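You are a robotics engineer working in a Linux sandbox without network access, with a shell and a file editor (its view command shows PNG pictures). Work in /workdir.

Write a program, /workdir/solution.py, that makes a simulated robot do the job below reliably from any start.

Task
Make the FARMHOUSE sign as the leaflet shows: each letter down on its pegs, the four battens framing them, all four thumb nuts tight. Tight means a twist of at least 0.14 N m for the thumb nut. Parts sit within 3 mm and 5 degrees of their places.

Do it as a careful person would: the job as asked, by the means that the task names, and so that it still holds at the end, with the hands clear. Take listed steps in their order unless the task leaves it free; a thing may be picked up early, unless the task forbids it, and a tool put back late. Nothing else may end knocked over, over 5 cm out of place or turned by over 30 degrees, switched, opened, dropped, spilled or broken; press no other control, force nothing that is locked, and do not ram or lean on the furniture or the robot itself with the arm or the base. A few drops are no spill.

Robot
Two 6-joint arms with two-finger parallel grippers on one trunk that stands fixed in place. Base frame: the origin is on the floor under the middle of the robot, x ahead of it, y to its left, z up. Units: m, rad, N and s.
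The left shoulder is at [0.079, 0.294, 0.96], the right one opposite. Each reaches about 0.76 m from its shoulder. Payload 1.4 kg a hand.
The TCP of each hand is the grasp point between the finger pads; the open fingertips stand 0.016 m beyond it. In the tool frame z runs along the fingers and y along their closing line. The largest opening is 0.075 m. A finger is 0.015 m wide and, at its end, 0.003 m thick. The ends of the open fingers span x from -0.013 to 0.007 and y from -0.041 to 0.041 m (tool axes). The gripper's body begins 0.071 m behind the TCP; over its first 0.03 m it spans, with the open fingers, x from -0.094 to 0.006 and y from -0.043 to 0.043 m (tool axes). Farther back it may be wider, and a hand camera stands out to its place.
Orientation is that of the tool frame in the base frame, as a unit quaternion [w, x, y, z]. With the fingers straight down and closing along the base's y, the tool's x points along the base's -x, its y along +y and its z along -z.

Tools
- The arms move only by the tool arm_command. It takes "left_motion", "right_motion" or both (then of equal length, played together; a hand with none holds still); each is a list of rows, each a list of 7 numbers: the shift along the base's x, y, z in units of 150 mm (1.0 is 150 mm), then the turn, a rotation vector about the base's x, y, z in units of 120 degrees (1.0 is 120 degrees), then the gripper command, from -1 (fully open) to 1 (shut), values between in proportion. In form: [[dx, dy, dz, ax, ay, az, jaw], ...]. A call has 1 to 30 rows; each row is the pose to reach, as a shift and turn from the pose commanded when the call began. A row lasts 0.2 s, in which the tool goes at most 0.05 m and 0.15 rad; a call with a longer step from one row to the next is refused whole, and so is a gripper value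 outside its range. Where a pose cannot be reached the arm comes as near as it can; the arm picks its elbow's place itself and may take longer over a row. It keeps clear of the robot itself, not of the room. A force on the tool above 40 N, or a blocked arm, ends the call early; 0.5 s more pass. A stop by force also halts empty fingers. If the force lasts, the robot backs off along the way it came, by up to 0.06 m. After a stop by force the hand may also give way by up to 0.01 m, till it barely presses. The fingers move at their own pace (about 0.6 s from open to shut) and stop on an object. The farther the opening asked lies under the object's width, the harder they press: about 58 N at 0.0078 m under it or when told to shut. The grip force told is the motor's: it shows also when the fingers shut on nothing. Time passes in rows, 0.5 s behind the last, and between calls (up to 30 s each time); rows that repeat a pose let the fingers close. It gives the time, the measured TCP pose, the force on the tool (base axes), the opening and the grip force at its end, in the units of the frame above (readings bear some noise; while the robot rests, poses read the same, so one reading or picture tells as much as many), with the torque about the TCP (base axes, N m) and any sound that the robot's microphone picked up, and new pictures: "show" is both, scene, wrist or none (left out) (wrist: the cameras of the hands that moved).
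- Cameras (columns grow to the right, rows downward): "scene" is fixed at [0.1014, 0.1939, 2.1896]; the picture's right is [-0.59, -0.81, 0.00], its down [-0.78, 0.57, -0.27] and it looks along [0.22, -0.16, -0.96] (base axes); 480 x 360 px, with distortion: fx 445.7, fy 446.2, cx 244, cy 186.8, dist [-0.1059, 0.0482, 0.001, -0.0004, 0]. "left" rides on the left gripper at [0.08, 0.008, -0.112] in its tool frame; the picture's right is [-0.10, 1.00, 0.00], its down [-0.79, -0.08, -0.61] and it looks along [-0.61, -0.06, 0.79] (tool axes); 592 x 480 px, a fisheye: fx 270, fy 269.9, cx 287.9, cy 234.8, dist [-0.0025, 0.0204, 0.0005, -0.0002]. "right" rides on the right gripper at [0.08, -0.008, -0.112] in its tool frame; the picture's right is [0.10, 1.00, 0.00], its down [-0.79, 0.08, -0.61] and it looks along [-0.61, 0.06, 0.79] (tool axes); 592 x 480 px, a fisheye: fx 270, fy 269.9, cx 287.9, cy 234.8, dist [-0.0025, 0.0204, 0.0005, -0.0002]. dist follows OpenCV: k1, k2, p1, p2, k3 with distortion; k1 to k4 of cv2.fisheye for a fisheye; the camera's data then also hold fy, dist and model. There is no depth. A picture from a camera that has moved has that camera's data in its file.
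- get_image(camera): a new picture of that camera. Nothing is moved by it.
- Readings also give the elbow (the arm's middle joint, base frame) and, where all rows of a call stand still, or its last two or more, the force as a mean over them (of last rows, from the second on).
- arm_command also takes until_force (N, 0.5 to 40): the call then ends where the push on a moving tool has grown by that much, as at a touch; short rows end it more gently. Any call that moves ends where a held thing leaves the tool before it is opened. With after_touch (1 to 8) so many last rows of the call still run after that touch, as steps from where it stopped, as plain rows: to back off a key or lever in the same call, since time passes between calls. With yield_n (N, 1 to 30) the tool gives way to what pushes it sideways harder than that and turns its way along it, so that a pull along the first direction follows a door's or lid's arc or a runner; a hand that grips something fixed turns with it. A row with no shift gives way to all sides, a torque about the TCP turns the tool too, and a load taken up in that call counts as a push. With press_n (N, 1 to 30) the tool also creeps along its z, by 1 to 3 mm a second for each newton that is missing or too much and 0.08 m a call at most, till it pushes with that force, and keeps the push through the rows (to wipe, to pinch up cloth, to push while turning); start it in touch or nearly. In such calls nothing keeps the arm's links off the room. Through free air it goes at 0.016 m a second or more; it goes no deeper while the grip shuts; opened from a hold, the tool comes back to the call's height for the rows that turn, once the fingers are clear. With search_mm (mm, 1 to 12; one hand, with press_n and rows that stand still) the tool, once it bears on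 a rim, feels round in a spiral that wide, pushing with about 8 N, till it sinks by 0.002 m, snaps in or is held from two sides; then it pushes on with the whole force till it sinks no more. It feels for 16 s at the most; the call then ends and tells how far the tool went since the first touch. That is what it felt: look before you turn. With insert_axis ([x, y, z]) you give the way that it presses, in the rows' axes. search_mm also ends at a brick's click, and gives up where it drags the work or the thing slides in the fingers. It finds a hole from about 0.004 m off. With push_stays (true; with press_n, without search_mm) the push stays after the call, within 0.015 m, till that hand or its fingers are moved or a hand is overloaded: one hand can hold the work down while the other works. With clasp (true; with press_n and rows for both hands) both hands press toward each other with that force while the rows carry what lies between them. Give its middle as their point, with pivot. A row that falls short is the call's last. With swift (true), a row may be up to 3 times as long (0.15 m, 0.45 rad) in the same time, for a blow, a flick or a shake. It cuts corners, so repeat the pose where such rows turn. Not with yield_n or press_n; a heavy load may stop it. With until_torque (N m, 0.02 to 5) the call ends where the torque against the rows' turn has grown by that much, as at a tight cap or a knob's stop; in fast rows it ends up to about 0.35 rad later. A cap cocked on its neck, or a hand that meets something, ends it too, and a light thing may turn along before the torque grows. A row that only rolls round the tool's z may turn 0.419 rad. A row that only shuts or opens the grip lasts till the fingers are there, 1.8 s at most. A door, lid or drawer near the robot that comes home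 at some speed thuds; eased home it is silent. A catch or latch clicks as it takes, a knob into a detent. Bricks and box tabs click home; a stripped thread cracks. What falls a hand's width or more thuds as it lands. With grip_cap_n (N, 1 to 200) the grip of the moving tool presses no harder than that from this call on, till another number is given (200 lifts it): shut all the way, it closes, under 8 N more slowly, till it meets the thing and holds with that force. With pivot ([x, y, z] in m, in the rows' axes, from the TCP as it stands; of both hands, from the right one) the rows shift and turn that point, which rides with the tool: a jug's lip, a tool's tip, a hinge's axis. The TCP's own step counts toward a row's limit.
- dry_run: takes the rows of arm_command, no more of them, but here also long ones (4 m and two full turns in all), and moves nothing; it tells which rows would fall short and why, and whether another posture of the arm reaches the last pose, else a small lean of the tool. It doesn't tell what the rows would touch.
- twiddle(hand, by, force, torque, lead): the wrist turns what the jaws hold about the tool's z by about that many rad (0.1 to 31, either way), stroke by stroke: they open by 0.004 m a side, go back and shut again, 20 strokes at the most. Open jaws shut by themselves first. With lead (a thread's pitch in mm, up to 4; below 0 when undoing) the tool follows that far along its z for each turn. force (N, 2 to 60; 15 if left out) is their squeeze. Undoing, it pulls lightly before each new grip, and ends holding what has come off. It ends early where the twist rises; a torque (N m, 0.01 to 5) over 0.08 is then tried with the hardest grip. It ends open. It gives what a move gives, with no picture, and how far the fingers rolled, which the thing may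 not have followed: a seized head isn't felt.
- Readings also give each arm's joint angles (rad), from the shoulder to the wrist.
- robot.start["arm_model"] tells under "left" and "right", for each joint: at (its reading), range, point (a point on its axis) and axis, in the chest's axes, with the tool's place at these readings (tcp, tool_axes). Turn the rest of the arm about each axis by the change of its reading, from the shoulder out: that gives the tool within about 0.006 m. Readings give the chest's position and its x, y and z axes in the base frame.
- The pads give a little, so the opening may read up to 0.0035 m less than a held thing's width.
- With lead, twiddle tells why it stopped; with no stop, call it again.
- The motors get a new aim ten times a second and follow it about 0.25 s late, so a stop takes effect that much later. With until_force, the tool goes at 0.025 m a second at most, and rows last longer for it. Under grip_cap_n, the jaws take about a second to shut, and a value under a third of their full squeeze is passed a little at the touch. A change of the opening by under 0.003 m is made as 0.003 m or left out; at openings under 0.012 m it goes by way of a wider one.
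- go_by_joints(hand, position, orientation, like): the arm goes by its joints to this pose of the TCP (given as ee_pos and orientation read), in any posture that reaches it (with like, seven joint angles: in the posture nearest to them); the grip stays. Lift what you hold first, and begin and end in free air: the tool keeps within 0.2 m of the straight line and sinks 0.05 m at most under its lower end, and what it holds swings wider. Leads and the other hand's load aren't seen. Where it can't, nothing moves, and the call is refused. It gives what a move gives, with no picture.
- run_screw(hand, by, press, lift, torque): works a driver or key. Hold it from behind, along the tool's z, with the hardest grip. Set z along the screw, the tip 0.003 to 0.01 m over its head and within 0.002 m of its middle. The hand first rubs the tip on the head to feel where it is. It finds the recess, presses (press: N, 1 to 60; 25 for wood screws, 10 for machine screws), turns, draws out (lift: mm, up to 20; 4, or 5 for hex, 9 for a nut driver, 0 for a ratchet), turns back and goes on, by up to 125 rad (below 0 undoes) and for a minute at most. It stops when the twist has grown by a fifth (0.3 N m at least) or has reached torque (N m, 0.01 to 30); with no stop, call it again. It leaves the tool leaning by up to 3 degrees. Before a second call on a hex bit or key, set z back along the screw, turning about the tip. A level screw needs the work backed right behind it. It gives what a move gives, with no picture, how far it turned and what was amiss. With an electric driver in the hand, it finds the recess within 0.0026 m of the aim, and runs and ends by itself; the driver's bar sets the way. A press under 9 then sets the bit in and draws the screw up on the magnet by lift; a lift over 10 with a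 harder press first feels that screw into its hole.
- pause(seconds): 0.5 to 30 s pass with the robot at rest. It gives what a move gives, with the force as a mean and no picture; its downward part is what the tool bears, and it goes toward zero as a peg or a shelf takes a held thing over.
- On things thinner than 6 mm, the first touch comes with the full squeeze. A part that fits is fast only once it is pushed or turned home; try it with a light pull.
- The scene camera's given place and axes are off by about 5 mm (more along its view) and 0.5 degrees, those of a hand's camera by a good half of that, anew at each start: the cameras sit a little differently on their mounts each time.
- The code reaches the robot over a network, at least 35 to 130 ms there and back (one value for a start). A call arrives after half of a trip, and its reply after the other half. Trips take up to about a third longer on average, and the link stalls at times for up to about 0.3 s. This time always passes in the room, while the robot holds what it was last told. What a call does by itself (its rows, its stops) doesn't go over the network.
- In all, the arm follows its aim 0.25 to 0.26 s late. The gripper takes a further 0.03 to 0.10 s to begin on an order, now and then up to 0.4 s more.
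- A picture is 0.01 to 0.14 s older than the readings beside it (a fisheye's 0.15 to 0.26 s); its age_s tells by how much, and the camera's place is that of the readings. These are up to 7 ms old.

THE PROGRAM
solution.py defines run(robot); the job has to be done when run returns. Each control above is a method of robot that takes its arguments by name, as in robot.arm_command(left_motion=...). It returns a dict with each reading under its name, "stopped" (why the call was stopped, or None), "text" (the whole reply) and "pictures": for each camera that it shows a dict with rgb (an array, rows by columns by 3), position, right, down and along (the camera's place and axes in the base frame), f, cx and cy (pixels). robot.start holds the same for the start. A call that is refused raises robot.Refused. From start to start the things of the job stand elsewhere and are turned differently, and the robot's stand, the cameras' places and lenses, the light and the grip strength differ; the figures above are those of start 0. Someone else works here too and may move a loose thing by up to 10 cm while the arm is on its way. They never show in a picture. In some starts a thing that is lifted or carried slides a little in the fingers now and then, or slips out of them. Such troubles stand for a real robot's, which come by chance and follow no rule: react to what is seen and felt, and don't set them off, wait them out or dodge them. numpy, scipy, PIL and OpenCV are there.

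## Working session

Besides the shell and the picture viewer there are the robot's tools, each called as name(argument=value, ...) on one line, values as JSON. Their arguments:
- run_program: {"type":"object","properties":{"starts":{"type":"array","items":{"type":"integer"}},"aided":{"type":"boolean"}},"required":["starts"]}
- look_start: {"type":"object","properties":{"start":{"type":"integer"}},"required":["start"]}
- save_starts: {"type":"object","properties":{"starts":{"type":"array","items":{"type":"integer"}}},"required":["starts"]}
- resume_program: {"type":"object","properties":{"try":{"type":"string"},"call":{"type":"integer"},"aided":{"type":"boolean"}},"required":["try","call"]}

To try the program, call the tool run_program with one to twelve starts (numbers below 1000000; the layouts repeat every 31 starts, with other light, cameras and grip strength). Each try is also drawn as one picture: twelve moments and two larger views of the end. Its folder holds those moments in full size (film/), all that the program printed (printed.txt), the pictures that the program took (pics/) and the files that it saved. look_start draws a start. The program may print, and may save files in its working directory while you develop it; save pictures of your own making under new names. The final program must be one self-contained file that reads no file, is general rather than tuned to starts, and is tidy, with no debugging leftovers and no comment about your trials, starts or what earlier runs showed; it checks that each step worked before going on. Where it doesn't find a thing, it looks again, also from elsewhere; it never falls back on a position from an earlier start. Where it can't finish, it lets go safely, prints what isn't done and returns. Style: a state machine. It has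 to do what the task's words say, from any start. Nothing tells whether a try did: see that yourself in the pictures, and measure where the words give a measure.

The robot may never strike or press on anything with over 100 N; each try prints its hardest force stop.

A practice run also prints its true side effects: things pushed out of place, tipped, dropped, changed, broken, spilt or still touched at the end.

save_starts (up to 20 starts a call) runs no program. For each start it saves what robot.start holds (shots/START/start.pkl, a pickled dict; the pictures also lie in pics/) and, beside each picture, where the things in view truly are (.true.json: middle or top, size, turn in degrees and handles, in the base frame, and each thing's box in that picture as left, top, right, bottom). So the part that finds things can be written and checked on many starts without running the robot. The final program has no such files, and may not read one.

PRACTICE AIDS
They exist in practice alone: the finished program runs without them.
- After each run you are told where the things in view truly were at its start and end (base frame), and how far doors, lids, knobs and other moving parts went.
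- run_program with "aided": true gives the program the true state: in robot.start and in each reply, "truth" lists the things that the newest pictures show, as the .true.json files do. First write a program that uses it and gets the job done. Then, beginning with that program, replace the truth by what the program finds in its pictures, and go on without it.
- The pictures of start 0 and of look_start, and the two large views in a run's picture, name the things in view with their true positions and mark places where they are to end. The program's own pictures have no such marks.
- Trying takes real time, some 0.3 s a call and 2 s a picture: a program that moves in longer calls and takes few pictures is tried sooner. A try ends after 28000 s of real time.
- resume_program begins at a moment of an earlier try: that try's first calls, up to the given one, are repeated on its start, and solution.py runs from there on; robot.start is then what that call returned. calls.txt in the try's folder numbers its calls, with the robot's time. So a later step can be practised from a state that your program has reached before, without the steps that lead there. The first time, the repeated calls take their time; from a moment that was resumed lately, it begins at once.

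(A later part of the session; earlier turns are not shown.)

```bash
cd /workdir; cat src/p3*.py src/p4*.py
```

```text
# ---------------------------------------------------------------- pictures

def sample(image, pixels):
    grid = pixels.astype(np.float32).reshape(len(pixels), -1, 2)
    values = cv2.remap(image, grid[..., 0], grid[..., 1], cv2.INTER_CUBIC)
    return values.reshape(pixels.shape[:-1] + image.shape[2:])


class Fit:
    """A pose found in a picture, with the share of its edges that agree and their number."""

    def __init__(self, pose, share=0.0, count=0, information=None):
        self.pose, self.share, self.count, self.information = pose, share, count, information

    @property
    def merit(self):
        """Edges that agree, less twice those that do not."""
        return self.count * (3 - 2 / max(self.share, 0.01))


class View:
    """A picture of a hand camera, with the pose of the tool that carries the camera."""

    def __init__(self, picture, tool, mount, opening, gains):
        self.lens = picture
        self.tool, self.mount, self.opening = tool, mount, opening
        self.rgb = cv2.GaussianBlur(np.asarray(picture["rgb"], np.float32), (0, 0), 0.6) * np.float32(gains)
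        self.level = cv2.GaussianBlur(self.rgb.mean(2), (0, 0), 1.5) + 15

    @property
    def camera(self):
        return self.tool @ self.mount

    @property
    def eye(self):
        return self.camera[:3, 3]

    def project(self, points):
        """Pixels of points in the camera's frame."""
        k = self.lens["dist"]
        off = np.hypot(points[..., 0], points[..., 1]) + 1e-12
        angle = np.arctan2(off, points[..., 2])
        a2 = angle * angle
        scale = angle * (1 + a2 * (k[0] + a2 * (k[1] + a2 * (k[2] + a2 * k[3])))) / off
        return np.stack([points[..., 0] * scale * self.lens["f"] + self.lens["cx"],
                         points[..., 1] * scale * self.lens["fy"] + self.lens["cy"]], -1)

    def pixels(self, points):
        return self.project(apply(inverse(self.camera), points))

    def inside(self, pixels, margin=4):
        rows, columns = self.rgb.shape[:2]
        u, v = pixels[..., 0], pixels[..., 1]
        return ((u > margin) & (u < columns - margin) & (v > margin) & (v < rows - margin)
                & (np.hypot(u - self.lens["cx"], v - self.lens["cy"]) < 1.11 * self.lens["f"] - margin))

    def past_fingers(self, points, margin=0.01):
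        """Which points, in the tool's frame, the hand does not hide."""
        eye = self.mount[:3, 3]

        def bearing(p):
            d = p - eye
            return np.arctan2(-d[..., 0], d[..., 2]), d[..., 1] / (np.hypot(d[..., 0], d[..., 2]) + 1e-9)

        ahead, across = bearing(points)
        free = ahead < 50 * DEG
        for sign in (1, -1):
            lines = [bearing((line * MM + [0, self.opening / 2, 0]) * [1, sign, 1])
                     for line in (FINGER_BACK, FINGER_PAD, FINGER_BACK * [1, 0, 1])]
            spans = np.array([np.interp(ahead, *line) for line in lines])
            beyond = np.maximum(sign * points[..., 1], sign * eye[1]) > self.opening / 2 - 2 * MM
            free &= ~(beyond & (ahead > lines[0][0][0] - margin) & (across > spans.min(0) - margin)
                      & (across < spans.max(0) + margin))
        return free

    def shows(self, points, solids=()):
        """Which points lie in the picture, hidden neither by the hand nor by (shape, pose) solids."""
        seen = self.inside(self.pixels(points)) & self.past_fingers(apply(inverse(self.tool), points))
        for shape, pose in solids:
            which = np.flatnonzero(seen)
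            start, eye = apply(inverse(pose), points[which]), apply(inverse(pose), self.eye)
            way = unit(eye - start)
            reach = shape.radius + shape.height
            near = norm(np.cross(start, way), axis=1) < reach
            which, start, way = which[near], start[near], way[near]
            rise = np.where(np.abs(way[:, 2]) < 0.2, 0.2, way[:, 2])
            heights = np.linspace(-0.5, 0.5, 9) * shape.height
            along = np.maximum((heights - start[:, 2:]) / rise[:, None], 0)
            seen[which] = shape.gap(start[:, None] + along[..., None] * way[:, None]).min(1) > 1.5 * MM
        return seen

    def visible_edges(self, edges, pose, solids=()):
        world = moved(edges, pose)
        facing = np.sign((np.cross(world[:, 3:6], pose[:3, 2]) * (self.eye - world[:, :3])).sum(1))
        keep = (edges[:, 7] == ALWAYS) | (edges[:, 7] == facing)
        return edges[keep][self.shows(world[keep, :3], solids)]

    def search(self, edges, X, reach):
        """Looks across each edge, at X in the camera's frame, for the step in its channel."""
        points = apply(X, edges[:, :3])
        at = self.project(points)
        along = unit(self.project(points + 1e-4 * edges[:, 3:6] @ X[:3, :3].T) - at)
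        across = np.c_[-along[:, 1], along[:, 0]]
        steps = np.arange(-reach - 1.5, reach + 1.6, 0.5)
        lines = at[:, None] + steps[None, :, None] * across[:, None]
        colours = sum(sample(self.rgb, lines + offset * along[:, None]) for offset in (-1, 0, 1)) / 3
        change, steps = colours[:, 4:] - colours[:, :-4], steps[2:-2]
        channels = edges[:, 6].astype(int)
        slope = np.einsum("nsc,nc->ns", change, CHANNELS[channels])
        slope[channels == ANY] = norm(change[channels == ANY] @ ANY_CHANGE.T, axis=2)
        peak = (slope[:, 1:-1] >= slope[:, :-2]) & (slope[:, 1:-1] >= slope[:, 2:])
        merit = np.where(peak, slope[:, 1:-1], 0) * np.exp(-0.5 * (steps[1:-1] / reach) ** 2)
        best, row = merit.argmax(1) + 1, np.arange(len(edges))
        a, b, c = slope[row, best - 1], slope[row, best], slope[row, best + 1]
        offset = steps[best] + np.clip(0.25 * (a - c) / np.minimum(a - 2 * b + c, -1e-6), -0.5, 0.5)
        found = at + offset[:, None] * across
        contrast = b / np.maximum(sample(self.level, found[:, None])[:, 0], 15)
        weight = np.clip(contrast / 0.12, 0, 1) * (contrast > 0.04) * peak[row, best - 1] * self.inside(found)
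        return found, across, weight

    def align(self, edges, X, prior, reaches, start=None):
        """Moves edges from X in the camera's frame onto the picture; prior weighs the move."""
        pose = X if start is None else start
        if len(edges) < 8:
            return Fit(pose, information=np.zeros((6, 6)))
        points = edges[:, :3]
        families = edges[:, 6:7] == np.unique(edges[:, 6])
        swell = np.zeros(families.shape[1])
        stiffness = np.diag(np.r_[np.zeros(6), np.full(len(swell), 4.0)])
        stiffness[:6, :6] = prior
        for reach in reaches:
            found, across, weight = self.search(edges, pose, reach)
            for step in range(3):
                seen = apply(pose, points)
                at = self.project(seen)
                slopes = np.stack([((self.project(seen + 1e-5 * axis) - at) * across).sum(1) / 1e-5
                                   for axis in pose[:3, :3].T], 1)
                J = np.c_[slopes, np.cross(points, slopes), families]
                error = ((found - at) * across).sum(1) - families @ swell
                spread = max(0.4, 0.35 * reach * 0.65 ** step)
                w = weight / (1 + (error / spread) ** 2) ** 1.5 / max(0.7, spread) ** 2
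                H = J.T @ (J * w[:, None])
                d = np.linalg.solve(H + stiffness, J.T @ (w * error) - stiffness @ np.r_[six(inverse(X) @ pose), swell])
                pose, swell = pose @ small(d), swell + d[6:]
        agree = (np.abs(error) < 0.9) & (weight > 0)
        information = H[:6, :6] - H[:6, 6:] @ np.linalg.solve((H + stiffness)[6:, 6:], H[6:, :6])
        return Fit(pose, agree.mean(), int(agree.sum()), information)

    def fit(self, edges, pose, spread, reaches, solids=(), start=None):
        """Fits edges near a pose; spread is its doubt, in its own axes.

        The edges of a round thing are given as a function of the eye's place.
        """
        to_camera = inverse(self.camera)
        prior = np.diag(1 / np.square(spread))
        fit = Fit(pose if start is None else start)
        for part in (reaches[:-2], reaches[-2:]):
            if len(part):
                own = edges(apply(inverse(fit.pose), self.eye)) if callable(edges) else edges
                shown = self.visible_edges(own, fit.pose, solids)
                fit = self.align(shown, to_camera @ pose, prior, part, to_camera @ fit.pose)
                fit.pose = self.camera @ fit.pose
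        return fit

    def from_above(self, xs, ys, z):
        """The picture laid onto a level grid, and where that grid is in sight."""
        x, y = np.meshgrid(xs, ys)
        points = np.stack([x, y, np.full_like(x, z)], -1)
        pixels = self.pixels(points)
        seen = self.inside(pixels) & self.past_fingers(apply(inverse(self.tool), points), 0.02)
        return sample(self.rgb, pixels), seen


# ---------------------------------------------------------------- finding the parts

CELL = 2 * MM
LYING = np.array([8 * MM, 8 * MM, 8 * MM, 0.25, 0.25, 0.25])
TEMPLATES = {}


def ramp(value, low, high):
    return np.clip((value - low) / (high - low), 0, 1)


def level_grid(view, z, around, reach):
    """The picture from above on a grid of CELL, with its axes and where it is in sight."""
    steps = np.arange(-round(reach / CELL) * 2, round(reach / CELL) * 2) * CELL / 2
    rgb, seen = view.from_above(around[0] + steps, around[1] + steps, z)
    size = (len(steps) // 2,) * 2
    seen = cv2.resize(seen.astype(np.float32), size, interpolation=cv2.INTER_AREA) > 0.9
    steps = steps[::2] + CELL / 4
    return np.maximum(cv2.resize(rgb, size, interpolation=cv2.INTER_AREA), 0), seen, around[0] + steps, around[1] + steps


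def templates(shape):
    """The inward directions along a shape's top outline, at every turn."""
    if shape.name not in TEMPLATES:
        edges = np.vstack([edges_along(at_height(loop, 0), TIN, 1.0, 0.0) for loop in shape.loops])
        half = int(shape.radius / CELL) + 2
        TEMPLATES[shape.name] = []
        for yaw in np.arange(0, 180 if shape.symmetric else 360, 10) * DEG:
            turned = moved(edges, flat(0, 0, 0, yaw))
            cells = np.rint(turned[:, :2] / CELL).astype(int) + half
            image = np.zeros((2 * half + 1, 2 * half + 1, 2), np.float32)
            np.add.at(image, (cells[:, 1], cells[:, 0]), np.c_[-turned[:, 4], turned[:, 3]] / len(edges))
            TEMPLATES[shape.name].append((yaw, image))
    return TEMPLATES[shape.name]


def peaks(score, count, apart, least):
    score = score.copy()
    for _ in range(count):
        _, best, _, (column, row) = cv2.minMaxLoc(score)
        if best < least:
            return
        yield row, column
        cv2.circle(score, (column, row), apart, 0, -1)


def fit_lying(view, shape, pose, solids=()):
    """Fits a part that lies about level at a pose, or leans over an edge there."""
    pixel = norm(view.eye - pose[:3, 3]) / view.lens["f"]
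    wide = float(np.clip(4 * MM / pixel, 4, 9))
    reaches = (wide, wide * 0.7, 3, 2, 2)
    best = view.fit(shape.edges, pose, LYING, reaches, solids)
    if 0.4 < best.share < 0.88:
        for angle in np.arange(0, 360, 60) * DEG:
            leaning = pose @ small([0, 0, 0, 0.3 * np.cos(angle), 0.3 * np.sin(angle), 0])
            fit = view.fit(shape.edges, pose, LYING, reaches, solids, start=leaning)
            if fit.count > best.count + 2:
                best = fit
    return best


def find_letters(view, names, mat, around, reach, tries=2):
    """Yields (name, fit) for what looks like one of these letters, lying face up."""
    top = mat + LETTER_HEIGHT * MM - 2 * MM
    rgb, seen, xs, ys = level_grid(view, top, around, reach)
    r, g, b = cv2.split(rgb + 10)
    tin = ramp(b / g, 0.88, 1.0) * ramp(r / g, 0.82, 0.94) * ramp(r / g, 1.45, 1.25) * ramp(b, 35, 70) * seen
    image = cv2.GaussianBlur(np.log(b) + 0.5 * tin.astype(np.float32), (0, 0), 0.8)
    slope = np.dstack([cv2.Sobel(image, -1, 1, 0), cv2.Sobel(image, -1, 0, 1)]) / 8
    slope *= cv2.erode(seen.astype(np.uint8), np.ones((3, 3)))[..., None] / (norm(slope, axis=2, keepdims=True) + 0.05)
    likely = cv2.blur(tin, (21, 21)) > 0.12
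    if not likely.any():
        return
    left, upper, width, height = cv2.boundingRect(likely.astype(np.uint8))
    for name in names:
        shape = LETTERS[name]
        half = len(templates(shape)[0][1]) // 2
        window = np.pad(slope, ((half, half), (half, half), (0, 0)))[upper:upper + height + 2 * half,
                                                                    left:left + width + 2 * half]
        scores = np.array([cv2.matchTemplate(window, image, cv2.TM_CCORR) for _, image in templates(shape)])
        scores *= likely[upper:upper + height, left:left + width]
        for row, column in peaks(scores.max(0), tries, 12, 0.28):
            yaw = templates(shape)[scores[:, row, column].argmax()][0]
            pose = flat(xs[left + column], ys[upper + row], top - shape.height / 2, yaw)
            fit = fit_lying(view, shape, pose)
            if fit.share > 0.6 and fit.count > 0.45 * len(shape.edges):
                yield name, fit


def find_battens(view, shape, mat, around, reach, yaws):
    """Yields fits for what looks like a batten of this shape, turned by one of the yaws."""
    middle = mat + shape.height / 2
    rgb, seen, xs, ys = level_grid(view, middle, around, reach)
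    r, g, _ = cv2.split(rgb + 5)
    orange = ((2 * ramp(r / g, 1.3, 1.5) - 1) * seen).astype(np.float32)
    if (orange > 0.5).sum() < 300:
        return
    length = round(2 * shape.outline[:, 0].max() / CELL)
    margin = length // 2
    orange = np.pad(orange, margin)
    centre = (len(orange) - 1) / 2

    def total(image, along, across):
        return cv2.boxFilter(image, -1, (along, across), normalize=False, borderType=cv2.BORDER_CONSTANT)

    best, best_yaw = np.zeros_like(orange), np.zeros_like(orange)
    for yaw in yaws:
        spin = cv2.getRotationMatrix2D((centre, centre), yaw / DEG, 1)
        turned = cv2.warpAffine(orange, spin, orange.shape)
        caps = total(turned, length + 24, 7) - total(turned, length + 6, 7)
        sides = total(turned, length, 29) - total(turned, length, 23)
        score = (total(turned, length - 4, 7) - 2 * caps - 0.5 * sides) / 7
        score = cv2.warpAffine(score, spin, orange.shape, flags=cv2.WARP_INVERSE_MAP)
        best_yaw[score > best] = yaw
        best = np.maximum(best, score)
    for _ in range(3):
        _, score, _, (column, row) = cv2.minMaxLoc(best)
        if score < (100 if shape is SHORT else 170):
            return
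        pose = flat(xs[0] + (column - margin) * CELL, ys[0] + (row - margin) * CELL, middle, best_yaw[row, column])
        span = 2 * margin * pose[:2, 0]
        cv2.line(best, np.int32([column, row] - span), np.int32([column, row] + span), 0, 25)
        fit = max((fit_lying(view, shape, pose @ shift(slide * MM)) for slide in (0, -6, 6)), key=lambda f: f.count)
        if fit.share > 0.6 and holes_seen(view, shape, fit.pose) >= (2 if shape is SHORT else 1):
            yield fit


def holes_seen(view, shape, pose):
    """How many of a batten's holes show as dark spots where they should."""
    seen = 0
    for x, y in shape.holes / MM:
        spots = at_height([(x, y)] + arc(x, y, 6.5, 0, 360, 8)[:-1], 0 if shape is SHORT else BATTEN_HEIGHT / 2)
        spots = apply(pose, spots * MM)
        if view.shows(spots).all():
            red = sample(view.rgb, view.pixels(spots)[:, None])[:, 0, 0]
            seen += red[0] < 0.8 * np.median(red[1:])
    return seen


def find_nuts(view, mat, around, reach):
    """Yields fits for round black things of a nut's size, taken as upright."""
    rgb, seen, xs, ys = level_grid(view, mat + 6 * MM, around, reach)
    r, g, b = cv2.split(rgb + 5)
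    ground = ((b < 0.95 * g) & (r < 1.3 * g) & (g > 60) & seen).astype(np.float32)
    ground_near = cv2.blur(ground, (25, 25))
    level = cv2.blur(g * ground, (25, 25)) / (ground_near + 1e-3)
    dark = (np.maximum(r, g) < 0.55 * level) & seen & (ground_near > 0.3)
    dark = cv2.morphologyEx(dark.astype(np.uint8), cv2.MORPH_OPEN, cv2.getStructuringElement(cv2.MORPH_ELLIPSE, (7, 7)))
    _, _, stats, centres = cv2.connectedComponentsWithStats(dark)
    for (*_, area), (column, row) in zip(stats[1:], centres[1:]):
        if 50 < area < 330:
            at = np.array([xs[0] + column * CELL, ys[0] + row * CELL, mat + 6 * MM])
            fit = view.fit(nut_edges, frame(at=at), [0.01, 0.01, 0.004, 0.01, 0.01, 0.01], (5, 4, 3, 2, 2))
            if fit.share > 0.6 and fit.count > 20:
                yield fit


def fit_board(view, doubt, reaches, solids=(), landmarks=()):
    """Fits the tool's pose to the board and to (shape, pose) landmarks on it.

    The doubt is the covariance of that pose in the tool's axes.
    """
    edges = np.vstack([BOARD.edges, post_edges(PEGS, PEG_RADIUS, 4 * MM, 11 * MM, BRASS, view.eye)])
    rows = [view.visible_edges(edges, np.eye(4), solids)]
    for shape, pose in landmarks:
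        others = [solid for solid in solids if solid[1] is not pose]
        rows.append(moved(view.visible_edges(shape.edges[::2], pose, others), pose))
    fit = view.align(moved(np.vstack(rows), inverse(view.tool)), inverse(view.mount), np.linalg.inv(doubt), reaches)
    fit.pose = view.tool @ inverse(view.mount @ fit.pose)
    return fit


def find_board(view, height):
    """The board's pose from its dark shape on the mat and its print, or None; the view is in the base frame."""
    cell = 4 * MM
    along, across = np.arange(-0.6, 0.6, cell), np.arange(-0.3, 0.3, cell)
    middle = np.array([view.eye[0] + 0.15, 0])
    width, length = round(BOARD_WIDTH * MM / cell), round(BOARD_LENGTH * MM / cell)
    rgb, seen = view.from_above(middle[0] + across, middle[1] + along, height)
    r, g, _ = cv2.split(np.maximum(rgb, 1))
    dark = (ramp(g / np.percentile(g[seen], 70), 0.75, 0.5) * ramp(r / g, 1.9, 1.6) - 0.5) * seen
    maps = np.dstack([dark, ramp(r / g, 1.1, 1.0) * ramp(g, 40, 70) * seen]).astype(np.float32)
    yaws, scores = np.arange(-12, 13, 2) * DEG, []
    for yaw in yaws:
        spin = cv2.getRotationMatrix2D((len(across) / 2, len(along) / 2), yaw / DEG, 1)
        turned = cv2.warpAffine(maps, spin, dark.shape[::-1])
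        inner = cv2.boxFilter(turned, -1, (width, length), normalize=False)
        ring = cv2.boxFilter(turned, -1, (width + 8, length + 16), normalize=False) - inner
        scores.append(inner[..., 0] - inner[..., 1] + ring[..., 1] - ring[..., 0])
    scores = np.array(scores)
    rim = BOARD.edges[BOARD.edges[:, 6] == GREEN]
    loose = np.array([0.03, 0.03, 0.01, 0.04, 0.04, 0.1])
    for row, column in peaks(scores.max(0), 3, width // 2, 1):
        yaw = yaws[scores[:, row, column].argmax()]
        guess = flat(*(middle + turn(UP * yaw)[:2, :2] @ [across[column], along[row]]), height, yaw - np.pi / 2)
        for slide in (0, 12, -12, 24, -24, 36, -36, 48, -48, 60, -60):
            fit = view.fit(rim, guess @ shift(slide * MM), loose, (8, 8, 8, 5, 3))
            fit = view.fit(BOARD.edges, fit.pose, loose, (8, 6, 4, 2, 2))
            if fit.share > 0.8 and fit.count > 300:
                return fit.pose
    return None


def colour_gains(view):
    """Gains that give the mat beside the board its usual colour, or None."""
    spots = [(x, y) for x in np.arange(-0.3, 0.3, 0.01) for y in (-0.085, -0.078, 0.078)]
    spots = at_height(spots, MAT_Z)
    spots = spots[view.shows(spots)]
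    if len(spots) < 30:
        return None
    colours = sample(view.rgb, view.pixels(spots)[:, None])[:, 0] + 1
    return np.array([0.8, 1, 0.89]) / np.median(colours / colours[:, 1:2], axis=0)
```

```bash
cd /workdir; cat src/p5*.py
```

```text
# ---------------------------------------------------------------- where the arms truly are

PLAY = np.array([5.5, 29, 16, 21, 18, 14]) * 1e-3
SAG = np.array([0, 3, 3, -1, 0, 0]) * 1e-3
BACKLASH = np.array([3.2, 2, 0.5, 3, 3.4, 3.2]) * 1e-3
FLEX = np.array([0, 45, 0, 94, 88, 0]) * 1e-3
STIFFNESS = np.array([80, 80, 80, 10, 10, 10.0])
MODEL_DOUBT = np.diag(np.square([0.8 * MM] * 3 + [0.003] * 3))
FULL_OPENING = 0.075


class Calibration:
    """A Kalman filter over the board's pose and, for each arm, the errors of its readings.

    An arm has six numbers each for joint offsets, the tool's seat, backlash and flex.
    """

    def __init__(self):
        arm = np.r_[np.zeros(12), BACKLASH, FLEX]
        doubt = np.r_[[0.02] * 3, [0.06] * 3, [1.5 * MM] * 3, [0.006] * 3, [0.001] * 6, [0.02] * 6]
        self.state = np.r_[0.45, 0, 0.748, -np.pi / 2, arm, arm]
        self.covariance = np.diag(np.square(np.r_[0.2, 0.2, 0.01, 0.3, doubt, doubt]))

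    @staticmethod
    def place(side):
        start = 4 + 24 * SIDES.index(side)
        return slice(start, start + 24)

    @property
    def board(self):
        return flat(*self.state[:4])

    @staticmethod
    def weight_levers(side, q):
        M, J = forward(side, q, True)
        centre = M[:3, :3] @ [-0.044, 0, -0.1]
        return -(J[:3] + np.cross(J[3:].T, centre).T)[2]

    def terms(self, side):
        return self.state[self.place(side)].reshape(4, 6)

    def true_joints(self, side, q, way):
        offsets, _, backlash, flex = self.terms(side)
        return q + offsets - backlash * way + flex * self.weight_levers(side, q + offsets)

    def read_joints(self, side, q, way):
        offsets, _, backlash, flex = self.terms(side)
        return q - offsets + backlash * way - flex * self.weight_levers(side, q)

    def predict(self, side, q, way):
        """The tool's pose, and how its pose against the board changes with the state."""
        true = self.true_joints(side, q, way)
        M, J = forward(side, true, True)
        M = M @ small(self.terms(side)[1])
        to_tool = np.kron(np.eye(2), M[:3, :3].T)
        J = to_tool @ J
        H = np.zeros((6, len(self.state)))
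        H[:3, :3] = -M[:3, :3].T
        H[:, 3] = -to_tool @ np.r_[np.cross(UP, M[:3, 3] - self.state[:3]), UP]
        H[:, self.place(side)] = np.c_[J, np.eye(6), -J * way, J * self.weight_levers(side, true)]
        return M, H

    def doubt(self, side, q, way):
        H = self.predict(side, q, way)[1]
        return H @ self.covariance @ H.T + MODEL_DOUBT

    def loosen_board(self, amount):
        self.covariance[[0, 1, 3], [0, 1, 3]] += np.square([amount, amount, amount / 0.3])

    def update(self, side, q, way, on_board, information):
        """Takes in the tool's pose as it was seen in the board's frame."""
        noise = np.linalg.inv(information + np.eye(6)) + MODEL_DOUBT
        before = self.state.copy()
        for _ in range(3):
            M, H = self.predict(side, q, way)
            surprise = six(inverse(M) @ self.board @ on_board) + H @ (self.state - before)
            gain = self.covariance @ H.T @ np.linalg.inv(H @ self.covariance @ H.T + noise)
            self.state = before + gain @ surprise
        self.covariance -= gain @ H @ self.covariance
        self.covariance = (self.covariance + self.covariance.T) / 2
        drifting = np.arange(6) + self.place(side).start
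        self.covariance[drifting, drifting] += 0.0002 ** 2
        self.loosen_board(0.05 * MM)


class Arm:
    """One arm. Friction holds each joint back by its play, so commands lead the joint by as much."""

    def __init__(self, side, calibration, reply):
        self.side, self.calibration = side, calibration
        self.mount, self.gains = None, None
        self.play = {1: PLAY - SAG, -1: PLAY + SAG}
        self.read(reply)
        self.command = self.q.copy()
        self.jaw = -1.0
        self.in_step = False

    def read(self, reply):
        q = np.array(reply[self.side + "_joint angles"])[[0, 1, 3, 4, 5, 6]] - np.array([0, 0, 1, 1, 1, 0]) * np.pi / 2
        self.q = q * ([-1, 1, 1, 1, 1, 1] if self.side == "left" else [1, 1, 1, 1, -1, -1])
        self.opening = reply[self.side + "_opening"]

    @property
    def way(self):
        return np.tanh(2 * (self.command - self.q) / PLAY)

    @property
    def joints(self):
        return self.calibration.true_joints(self.side, self.q, self.way)

    @property
    def seat(self):
        return small(self.calibration.terms(self.side)[1])

    @property
    def tool(self):
        return self.tool_at(self.joints)

    def tool_at(self, joints):
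        """The tool's pose in the board's frame."""
        return inverse(self.calibration.board) @ forward(self.side, joints) @ self.seat

    def joints_for(self, tool):
        return backward(self.side, self.calibration.board @ tool @ inverse(self.seat))

    def room(self, joints):
        """How far the joints keep from their ends, in radians."""
        q = joints - self.calibration.terms(self.side)[0]
        return min((q - JOINT_LOW - PLAY).min(), (JOINT_HIGH - PLAY - q).min())

    def commands_for(self, path, push=None):
        """Commands that take the true joints along a path; push is a force to add at its end."""
        aim, command, commands = self.joints, self.command, []
        self.last_way = np.zeros(6)
        for joints in path:
            way = np.sign(joints - aim) * (np.abs(joints - aim) > 0.001)
            lead = np.where(way > 0, self.play[1], -self.play[-1])
            command = np.where(way != 0, self.calibration.read_joints(self.side, joints, way) + lead, command)
            aim = np.where(way != 0, joints, aim)
            self.last_way = np.where(way != 0, way, self.last_way)
            commands.append(np.clip(command, JOINT_LOW - [0, 0, 0.08, 0, 0, 0], JOINT_HIGH))
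        if push is not None:
            extra = forward(self.side, path[-1], True)[1][:3].T @ push / STIFFNESS
            commands += [np.clip(commands[-1] + share * extra, JOINT_LOW, JOINT_HIGH) for share in (0.33, 0.67, 1)]
        return commands

    def line(self, start, goal, step=0.012):
        """The true joint angles along a straight move of the tool."""
        size = max(norm(goal[:3, 3] - start[:3, 3]), 0.3 * norm(six(inverse(start) @ goal)[3:]))
        return [self.joints_for(between(start, goal, share)) for share in np.linspace(0, 1, int(size / step) + 2)[1:]]

    def learn_play(self, before):
        lead = self.command - self.q
        for way in (1, -1):
            sure = (self.last_way == way) & (way * (self.q - before) > 0.004)
            seen = np.clip(way * lead, 0, 2 * PLAY)
            self.play[way] = np.where(sure, 0.85 * self.play[way] + 0.15 * seen, self.play[way])


class Trouble(Exception):
    """A step did not work."""


class Body:
    """The robot: moves the arms along paths of true joint angles and takes pictures."""

    def __init__(self, robot):
        self.robot = robot
        self.calibration = Calibration()
        self.arms = {side: Arm(side, self.calibration, robot.start) for side in SIDES}

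    def read(self, reply):
        for arm in self.arms.values():
            arm.read(reply)
        return reply

    def take_command(self, arm):
        """Rows count from the commanded pose, which only a move by joints states outright."""
        M = forward(arm.side, np.clip(arm.q, JOINT_LOW, JOINT_HIGH))
        for rise in (0.01, 0.04):
            goal = shift(z=rise) @ M
            try:
                self.robot.go_by_joints(hand=arm.side, position=goal[:3, 3].tolist(), orientation=quaternion(goal[:3, :3]))
            except self.robot.Refused:
                continue
            arm.command, arm.in_step = backward(arm.side, goal), True
            break
        self.read(self.robot.pause(seconds=0.5))

    @staticmethod
    def rows(arm, commands, jaw):
        origin = forward(arm.side, arm.command)
        poses = [forward(arm.side, command) for command in commands]
        return [[*((M[:3, 3] - origin[:3, 3]) / 0.15).tolist(),
                 *(turn_vector(M[:3, :3] @ origin[:3, :3].T) / (120 * DEG)).tolist(), float(jaw)] for M in poses]

    def send(self, commands, **options):
        """Plays equally long lists of joint commands, by arm."""
        steps = {arm: [arm.command] for arm in commands}
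        for index in range(len(next(iter(commands.values())))):
            size = 0
            for arm, own in commands.items():
                A, B = forward(arm.side, steps[arm][-1]), forward(arm.side, own[index])
                size = max(size, norm(B[:3, 3] - A[:3, 3]) / 0.045, norm(six(inverse(A) @ B)[3:]) / 0.135)
            for arm, own in commands.items():
                steps[arm] += list(np.linspace(steps[arm][-1], own[index], int(size) + 2)[1:])
        for first in range(1, len(next(iter(steps.values()))), 22):
            batch = {arm: own[first:first + 22] for arm, own in steps.items()}
            motions = {arm.side + "_motion": self.rows(arm, own, arm.jaw) for arm, own in batch.items()}
            reply = self.read(self.robot.arm_command(**motions, **options))
            short = bool(reply["stopped"]) or "short" in reply["text"]
            for arm, own in batch.items():
                arm.command = arm.q.copy() if short else own[-1]
                arm.in_step &= not short
            if short:
                raise Trouble("the move ended early: " + (reply["stopped"] or "out of reach"))

    def follow(self, paths, push=None, free=True):
        """Takes arms along paths of true joint angles, together, and lets them come to rest."""
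        for arm in paths:
            if not arm.in_step:
                self.take_command(arm)
        before = {arm: arm.q for arm in paths}
        commands = {arm: arm.commands_for(path, push) for arm, path in paths.items()}
        length = max(map(len, commands.values())) + 2
        self.send({arm: own + own[-1:] * (length - len(own)) for arm, own in commands.items()})
        if free and push is None:
            for arm in paths:
                arm.learn_play(before[arm])

    def move(self, goals, step=0.012, **options):
        """Moves tools, by arm, straight to their poses."""
        starts = {arm: arm.tool for arm in goals}
        size = max(max(norm(goals[arm][:3, 3] - M[:3, 3]), 0.3 * norm(six(inverse(M) @ goals[arm])[3:]))
                   for arm, M in starts.items())
        shares = np.linspace(0, 1, int(size / step) + 2)[1:]
        self.follow({arm: [arm.joints_for(between(M, goals[arm], share)) for share in shares]
                     for arm, M in starts.items()}, **options)

    def relax(self, arms):
        """Takes the push out of arms, so that they stay where they are when the fingers let go."""
        self.send({arm: [arm.q + (arm.play[1] - arm.play[-1]) / 2] * 2 for arm in arms})

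    def jaws(self, openings, **options):
        for arm, opening in openings.items():
            arm.jaw = float(np.clip(1 - 2 * opening / FULL_OPENING, -1, 1))
        self.send({arm: [arm.command] * 3 for arm in openings}, **options)

    def look(self, arm):
        picture = self.robot.get_image(camera=arm.side)["pictures"][arm.side]
        if arm.mount is None:
            self.find_fingers(arm, picture)
        return View(picture, arm.tool, arm.mount, arm.opening, np.ones(3) if arm.gains is None else arm.gains)

    @staticmethod
    def find_fingers(arm, picture):
        """Takes the camera's place on the hand from the outline of the fingers."""
        mount = nominal_mount(arm.side)
        view = View(picture, np.eye(4), mount, arm.opening, np.ones(3))
        prior = np.diag(1 / np.square([5 * MM] * 3 + [1e-5] * 3))
        fit = view.align(finger_edges(arm.opening), inverse(mount), prior, (14, 8, 4, 2, 2))
        arm.mount = inverse(fit.pose) if fit.share > 0.6 else mount
```

```bash
cd /workdir; cat src/p6*.py
```

```text
# ---------------------------------------------------------------- the table and what lies on it

BOARD_SOLID = (BOARD, shift(z=MAT_Z / 2))
PINS = [(PIN, frame(at=foot)) for foot in PEGS] + [(STUD, frame(at=foot)) for foot in STUDS]
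PLACES = {LETTERS[name]: [letter_place(name)] for name in WORD}
PLACES[SHORT] = [flat(side * STUD_X * MM, 0, SHORT.height / 2, np.pi / 2) for side in (-1, 1)]
PLACES[LONG] = [shift(0, side * STUD_Y * MM, LONG.height / 2) for side in (-1, 1)]
PLACES[NUT] = [frame(at=foot + UP * (LONG.height + NUT.height / 2)) for foot in STUDS]
STEPS = ("letter", "short batten", "long batten", "nut")


def gap_to(solids, points):
    """The least distance of points from (shape, pose) solids, up to 30 mm."""
    least = 30 * MM
    low, high = points.min(0), points.max(0)
    for shape, pose in solids:
        centre = pose[:3, 3]
        if norm(centre - np.clip(centre, low, high)) < shape.radius + shape.height + least:
            least = min(least, shape.gap((points - centre) @ pose[:3, :3]).min())
    return least


def height_above_ground(points):
    return min(points[:, 2].min() - TABLE_Z, gap_to([BOARD_SOLID, (MAT, MAT_PLACE)], points))


def on_table(pose):
    x, y, z = pose[:3, 3]
    return abs(x) < 0.62 and -0.21 < y < 0.42 and TABLE_Z - 8 * MM < z < 50 * MM


class Part:
    """A part of the kit: its pose in the board's frame, if known, and the place it has been put on."""

    def __init__(self, shape):
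        self.shape = shape
        self.pose, self.merit, self.place = None, 0.0, None
        self.last_seen = None
        self.failures = 0

    def forget(self):
        if self.pose is not None:
            self.last_seen = self.pose[:3, 3]
        self.pose, self.merit, self.place = None, 0.0, None

    def covers(self, shape, pose):
        """Whether another thing at that pose would be this one, seen again."""
        offset = pose[:3, 3] - self.pose[:3, 3]
        return ((norm(offset[:2]) < 20 * MM and abs(offset[2]) < 11 * MM)
                or self.shape.gap(apply(inverse(self.pose), pose[:3, 3])) < 5 * MM
                or shape.gap(apply(inverse(pose), self.pose[:3, 3])) < 5 * MM)


class Table:
    """What is known of the parts."""

    def __init__(self):
        self.parts = [Part(shape) for shape, places in PLACES.items() for _ in places]

    def solids(self, but=None):
        return [(part.shape, part.pose) for part in self.parts if part.pose is not None and part is not but]

    def landmarks(self):
        return [(part.shape, part.pose) for part in self.parts if part.place is not None and part.shape is not NUT]

    def missing(self):
        return [part for part in self.parts if part.pose is None]

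    def open_parts(self):
        """The parts of the first step that is not done."""
        for kind in STEPS:
            parts = [part for part in self.parts if part.shape.kind == kind and part.place is None]
            if parts:
                return parts
        return []

    def free_places(self, shape):
        return [place for place in PLACES[shape] if not any(part.place is place for part in self.parts)]

    def note(self, shape, fit):
        """Takes in a sighting, unless a better one contradicts it."""
        rivals = [part for part in self.parts if part.pose is not None and part.covers(shape, fit.pose)]
        if not on_table(fit.pose) or any(part.place is not None or part.merit >= fit.merit for part in rivals):
            return
        loose = [part for part in self.parts if part.shape is shape and part.place is None]
        own = min(loose, key=lambda part: (part not in rivals, part.merit), default=None)
        if own is not None and own.merit < fit.merit:
            for part in rivals:
                part.forget()
            own.pose, own.merit = fit.pose, fit.merit

    def search(self, view, around, reach, floor=MAT_Z):
        """Looks in a picture for the kinds of parts that are missing or doubtful."""
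        wanted = {part.shape for part in self.parts if part.place is None
                  and (part.pose is None or (part.shape.kind == "letter" and part.merit < 0.6 * len(part.shape.edges)))}
        names = [name for name in WORD if LETTERS[name] in wanted]
        found = [(LETTERS[name], fit) for name, fit in find_letters(view, names, floor, around, reach)] if names else []
        if SHORT in wanted:
            found += [(SHORT, fit) for fit in find_battens(view, SHORT, floor, around, reach + 0.05, np.arange(0, 180, 4) * DEG)]
        if LONG in wanted:
            found += [(LONG, fit) for fit in find_battens(view, LONG, floor, around, 0.35, np.arange(-21, 21.1, 1.5) * DEG)]
        if NUT in wanted:
            found += [(NUT, fit) for fit in find_nuts(view, floor, around, reach + 0.05)]
        for shape, fit in sorted(found, key=lambda pair: -pair[1].merit):
            if fit.share > 0.75:
                self.note(shape, fit)


# ---------------------------------------------------------------- planning holds and moves

PAD = np.array([0, 0, 10 * MM])
HOVER = 35 * MM
PITCHES = np.array([10, 0, 20, 30, 40, -12]) * DEG


def hand_outline():
    """Points in mm on one finger, with the jaws shut, and on the hand's body and camera."""
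    finger = []
    for z in (16, 12, 8, 4, 0, -6, -12, -20, -28, -38):
        thickness = np.interp(z, FINGER_BACK[::-1, 2], FINGER_BACK[::-1, 1])
        far = np.interp(z, FINGER_PAD[:0:-1, 2], FINGER_PAD[:0:-1, 0]) - 1
        finger += [(x, y, z) for x in np.linspace(far, 6.5, int((6.5 - far) / (4 if z > -10 else 8)) + 2) for y in (0, thickness)]
    body = [(x, y, -56) for x in np.linspace(-94, 12, 8) for y in np.linspace(-62, 62, 9)]
    camera = [(x, y, z) for x in (68, 94) for y in (-21, 0, 21) for z in (-99, -123)]
    return np.array(finger) * MM, np.array(body + camera) * MM


FINGER_POINTS, BODY_POINTS = hand_outline()


def hand_points(opening):
    finger = FINGER_POINTS + [0, opening / 2, 0]
    return np.vstack([finger, finger * [1, -1, 1], BODY_POINTS])


def reach_cost(arm, tool):
    """How awkward a pose is for an arm; infinite where it is out of reach or too near the trunk."""
    joints = arm.joints_for(tool)
    room = arm.room(joints)
    body = apply(arm.calibration.board @ tool, BODY_POINTS)
    inward = -body[:, 1] * np.sign(SHOULDER[arm.side][1])
    if room < 0.01 or inward.max() > 0.24 or body[inward > -0.25, 0].min(initial=1) < 0.14:
        return np.inf
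    return 8 * max(0.2 - room, 0) + max(-20 * DEG - joints[2], 0)


def pose_cost(arm, tool):
    """The reach cost of a pose together with the way up from it."""
    cost = reach_cost(arm, tool)
    return cost if np.isinf(cost) else max(cost, reach_cost(arm, shift(z=HOVER) @ tool))


class Hold:
    """A way to hold a part: the tool in the part's frame as it comes to grip, and once it has gripped."""

    def __init__(self, shape, grip, flip, pitch, lean=0.0, rise=0.0):
        x, y, closing, width = grip
        self.width, self.lean = width * MM, lean
        height = -shape.height / 2 + rise + (9.5 + 6.5 * abs(np.sin(pitch)) - 6 * (1 - np.cos(pitch))) * MM
        yaw = (closing - 90 + flip) * DEG
        self.tool = frame(pointing(yaw, pitch), (x * MM, y * MM, height)) @ frame(at=-PAD)
        about = np.array([x * MM, y * MM, height + 12 * MM * abs(np.sin(lean))])
        leaning = turn(lean * np.array([np.cos(yaw), np.sin(yaw), 0]))
        self.coming = frame(leaning @ pointing(yaw, pitch), about) @ frame(at=-PAD)
        self.opening = min(self.width + 16 * MM, FULL_OPENING)
        self.cost = 1.5 * abs(pitch - 8 * DEG) + 6 * abs(lean) + rise / (3 * MM)


def holds_on(shape, grips, leans=(0.0,)):
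    for rank, grip in enumerate(grips):
        for flip in (0, 180):
            for pitch in PITCHES:
                for lean in leans:
                    for rise in (0, 3 * MM):
                        hold = Hold(shape, grip, flip, pitch, lean, rise)
                        hold.cost += 0.2 * rank
                        yield hold


class Plan:
    """Which arms take a part by which holds, and where to; place is None for a stop on the way."""

    def __init__(self, part, holds, goal, place, cost):
        self.part, self.holds, self.goal, self.place, self.cost = part, holds, goal, place, cost


class Planner:
    def __init__(self, table, arms):
        self.table, self.arms = table, arms
        self.refused = []

    def obstacles(self, part, pose):
        return self.table.solids(but=part) + PINS + ([BOARD_SOLID] if pose[2, 3] < 5 * MM else [])

    def pick_cost(self, arm, part, pose, hold):
        """The cost of taking a part with a hold; sets the hold's opening to what leaves most room."""
        tool = pose @ hold.coming
        cost = pose_cost(arm, tool)
        if np.isinf(cost):
            return cost
        solids, best = self.obstacles(part, pose) + [(part.shape, pose)], -1
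        for spare in (16, 11, 7):
            opening = min(hold.width + spare * MM, FULL_OPENING)
            points = apply(tool, hand_points(opening))
            gap = gap_to(solids, points) if height_above_ground(points) > 1.5 * MM else -1
            if gap > best:
                best, hold.opening = gap, opening
            if best > 5 * MM:
                break
        tried = sum(side == arm.side and norm(six(inverse(other) @ tool) * [1, 1, 1, 0.1, 0.1, 0.1]) < 0.02
                    for side, other in self.refused)
        return cost + hold.cost + 2 * tried + max(6 - best / MM, 0) ** 2 / 6 if best > 1 * MM else np.inf

    def put_cost(self, arm, part, goal, tool_in_part, width):
        tool = goal @ tool_in_part
        cost = pose_cost(arm, tool)
        if np.isinf(cost):
            return cost
        points = apply(tool, hand_points(width + 5 * MM))
        gap = gap_to(self.obstacles(part, goal), points)
        if gap < 0.5 * MM or height_above_ground(points) < 0.5 * MM:
            return np.inf
        return cost + max(4 - gap / MM, 0) ** 2 / 6

    def picks(self, part, pose, leaning):
        """For each team of arms, the holds that each of them can get, cheapest first."""
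        shape = part.shape
        leans = np.array([0, 8, -8, 16, -16, 24, -24, 32, -32] if leaning and shape in (SHORT, LONG) else [0]) * DEG
        for team in [self.arms] if shape is LONG else [[arm] for arm in self.arms]:
            options = {}
            for arm in team:
                holds = holds_on(shape, self.grips(arm, shape, pose), leans)
                if shape is LONG:
                    holds = [hold for hold in holds if hold.tool[0, 0] * hold.tool[0, 3] > 0]
                costs = [(self.pick_cost(arm, part, pose, hold), hold) for hold in holds]
                options[arm] = sorted((pair for pair in costs if np.isfinite(pair[0])), key=lambda pair: pair[0])
            if all(options.values()):
                yield options

    @staticmethod
    def grips(arm, shape, pose):
        if shape is LONG:
            end = np.sign(pose[0, 0]) * (-1 if arm.side == "left" else 1)
            return [(end * x, 0, 90, BATTEN_WIDTH) for x in (245, 225)]
        return shape.grips

    def best(self, part, picks, goals):
        """The cheapest plan that takes a part to one of the (goal, place) pairs, or None."""
        best = None
        for options in picks:
            for goal, place in goals:
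                holds, total = {}, 0.0
                for arm, own in options.items():
                    least = np.inf
                    for cost, hold in own:
                        if cost < least:
                            cost += self.put_cost(arm, part, goal, hold.tool, hold.width)
                            if cost < least:
                                least, holds[arm] = cost, hold
                    total += least / len(options)
                if np.isfinite(total) and (best is None or total < best.cost):
                    best = Plan(part, holds, goal, place, total)
        return best

    def goals(self, shape):
        turns = (0, np.pi) if shape.symmetric else (0,)
        return [(place @ flat(0, 0, 0, yaw), place) for place in self.table.free_places(shape) for yaw in turns]

    def direct(self, part, pose):
        return self.best(part, list(self.picks(part, pose, leaning=False)), self.goals(part.shape))

    def stops(self, part):
        """Free poses on the mat for a part, those nearest to where it belongs first."""
        shape = part.shape
        spots = [(x, -0.118) for x in np.arange(-0.36, 0.361, 0.02)]
        spots += [(side * 0.365, y) for side in (-1, 1) for y in np.arange(-0.1, 0.11, 0.025)]
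        homes = np.array([place[:2, 3] for place in self.table.free_places(shape)] or [part.pose[:2, 3]])
        spots.sort(key=lambda spot: norm(homes - spot, axis=1).min() + 0.3 * norm(part.pose[:2, 3] - spot))
        solids = self.table.solids(but=part) + [BOARD_SOLID]
        rim = at_height(edges_along(at_height(shape.loops[0], 0), TIN, 6.0, 0.0)[:, :2], 0)
        for x, y in spots:
            poses = [flat(x, y, MAT_Z + shape.height / 2, yaw) for yaw in np.arange(0, 360, 30) * DEG]
            poses = [pose for pose in poses if gap_to(solids, apply(pose, rim)) > 13 * MM
                     and (np.abs(apply(inverse(MAT_PLACE) @ pose, rim)[:, :2]) < MAT.outline.max(0) + 4 * MM).all()]
            if poses:
                yield poses

    def by_way_of_a_stop(self, part):
        """A plan that first lays a part down where it can be taken better, or None."""
        picks, best = list(self.picks(part, part.pose, leaning=True)), None
        if not picks:
            return None
        for count, poses in enumerate(self.stops(part)):
            for pose in poses:
                first = self.best(part, picks, [(pose, None)])
                second = first and (best is None or first.cost < best.cost) and self.direct(part, pose)
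                if second and (best is None or first.cost + second.cost < best.cost):
                    first.cost += second.cost
                    best = first
            if best and count >= 1:
                break
        return best

    def plan(self, part):
        direct = self.direct(part, part.pose)
        if direct and direct.cost < 3:
            return direct
        other = self.by_way_of_a_stop(part)
        return other if other and (not direct or other.cost + 1.5 < direct.cost) else direct

    @staticmethod
    def viewpoint(arm, spot, distance, yaw=None):
        """A pose from which the arm's camera sees a spot well, or None."""
        sight = np.array([-np.sin(20 * DEG), 0, np.cos(20 * DEG)])
        best, least = None, np.inf
        for own in np.arange(0, 360, 30) * DEG:
            for pitch in np.array([-25, -10, 5, 20, 35]) * DEG:
                R = pointing(own, pitch)
                for stretch in (1, 1.25, 1.55):
                    tool = frame(R, spot - R @ (stretch * distance * sight + nominal_mount(arm.side)[:3, 3]))
                    cost = abs(pitch + 10 * DEG) + 2 * (stretch - 1)
                    cost += 0.3 * abs(arm.joints_for(tool)[5]) if yaw is None else abs(wrap(own - yaw))
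                    if cost < least and apply(tool, hand_points(FULL_OPENING))[:, 2].min() > 55 * MM:
                        cost += reach_cost(arm, tool)
                        if cost < least:
                            best, least = tool, cost
        return best
```

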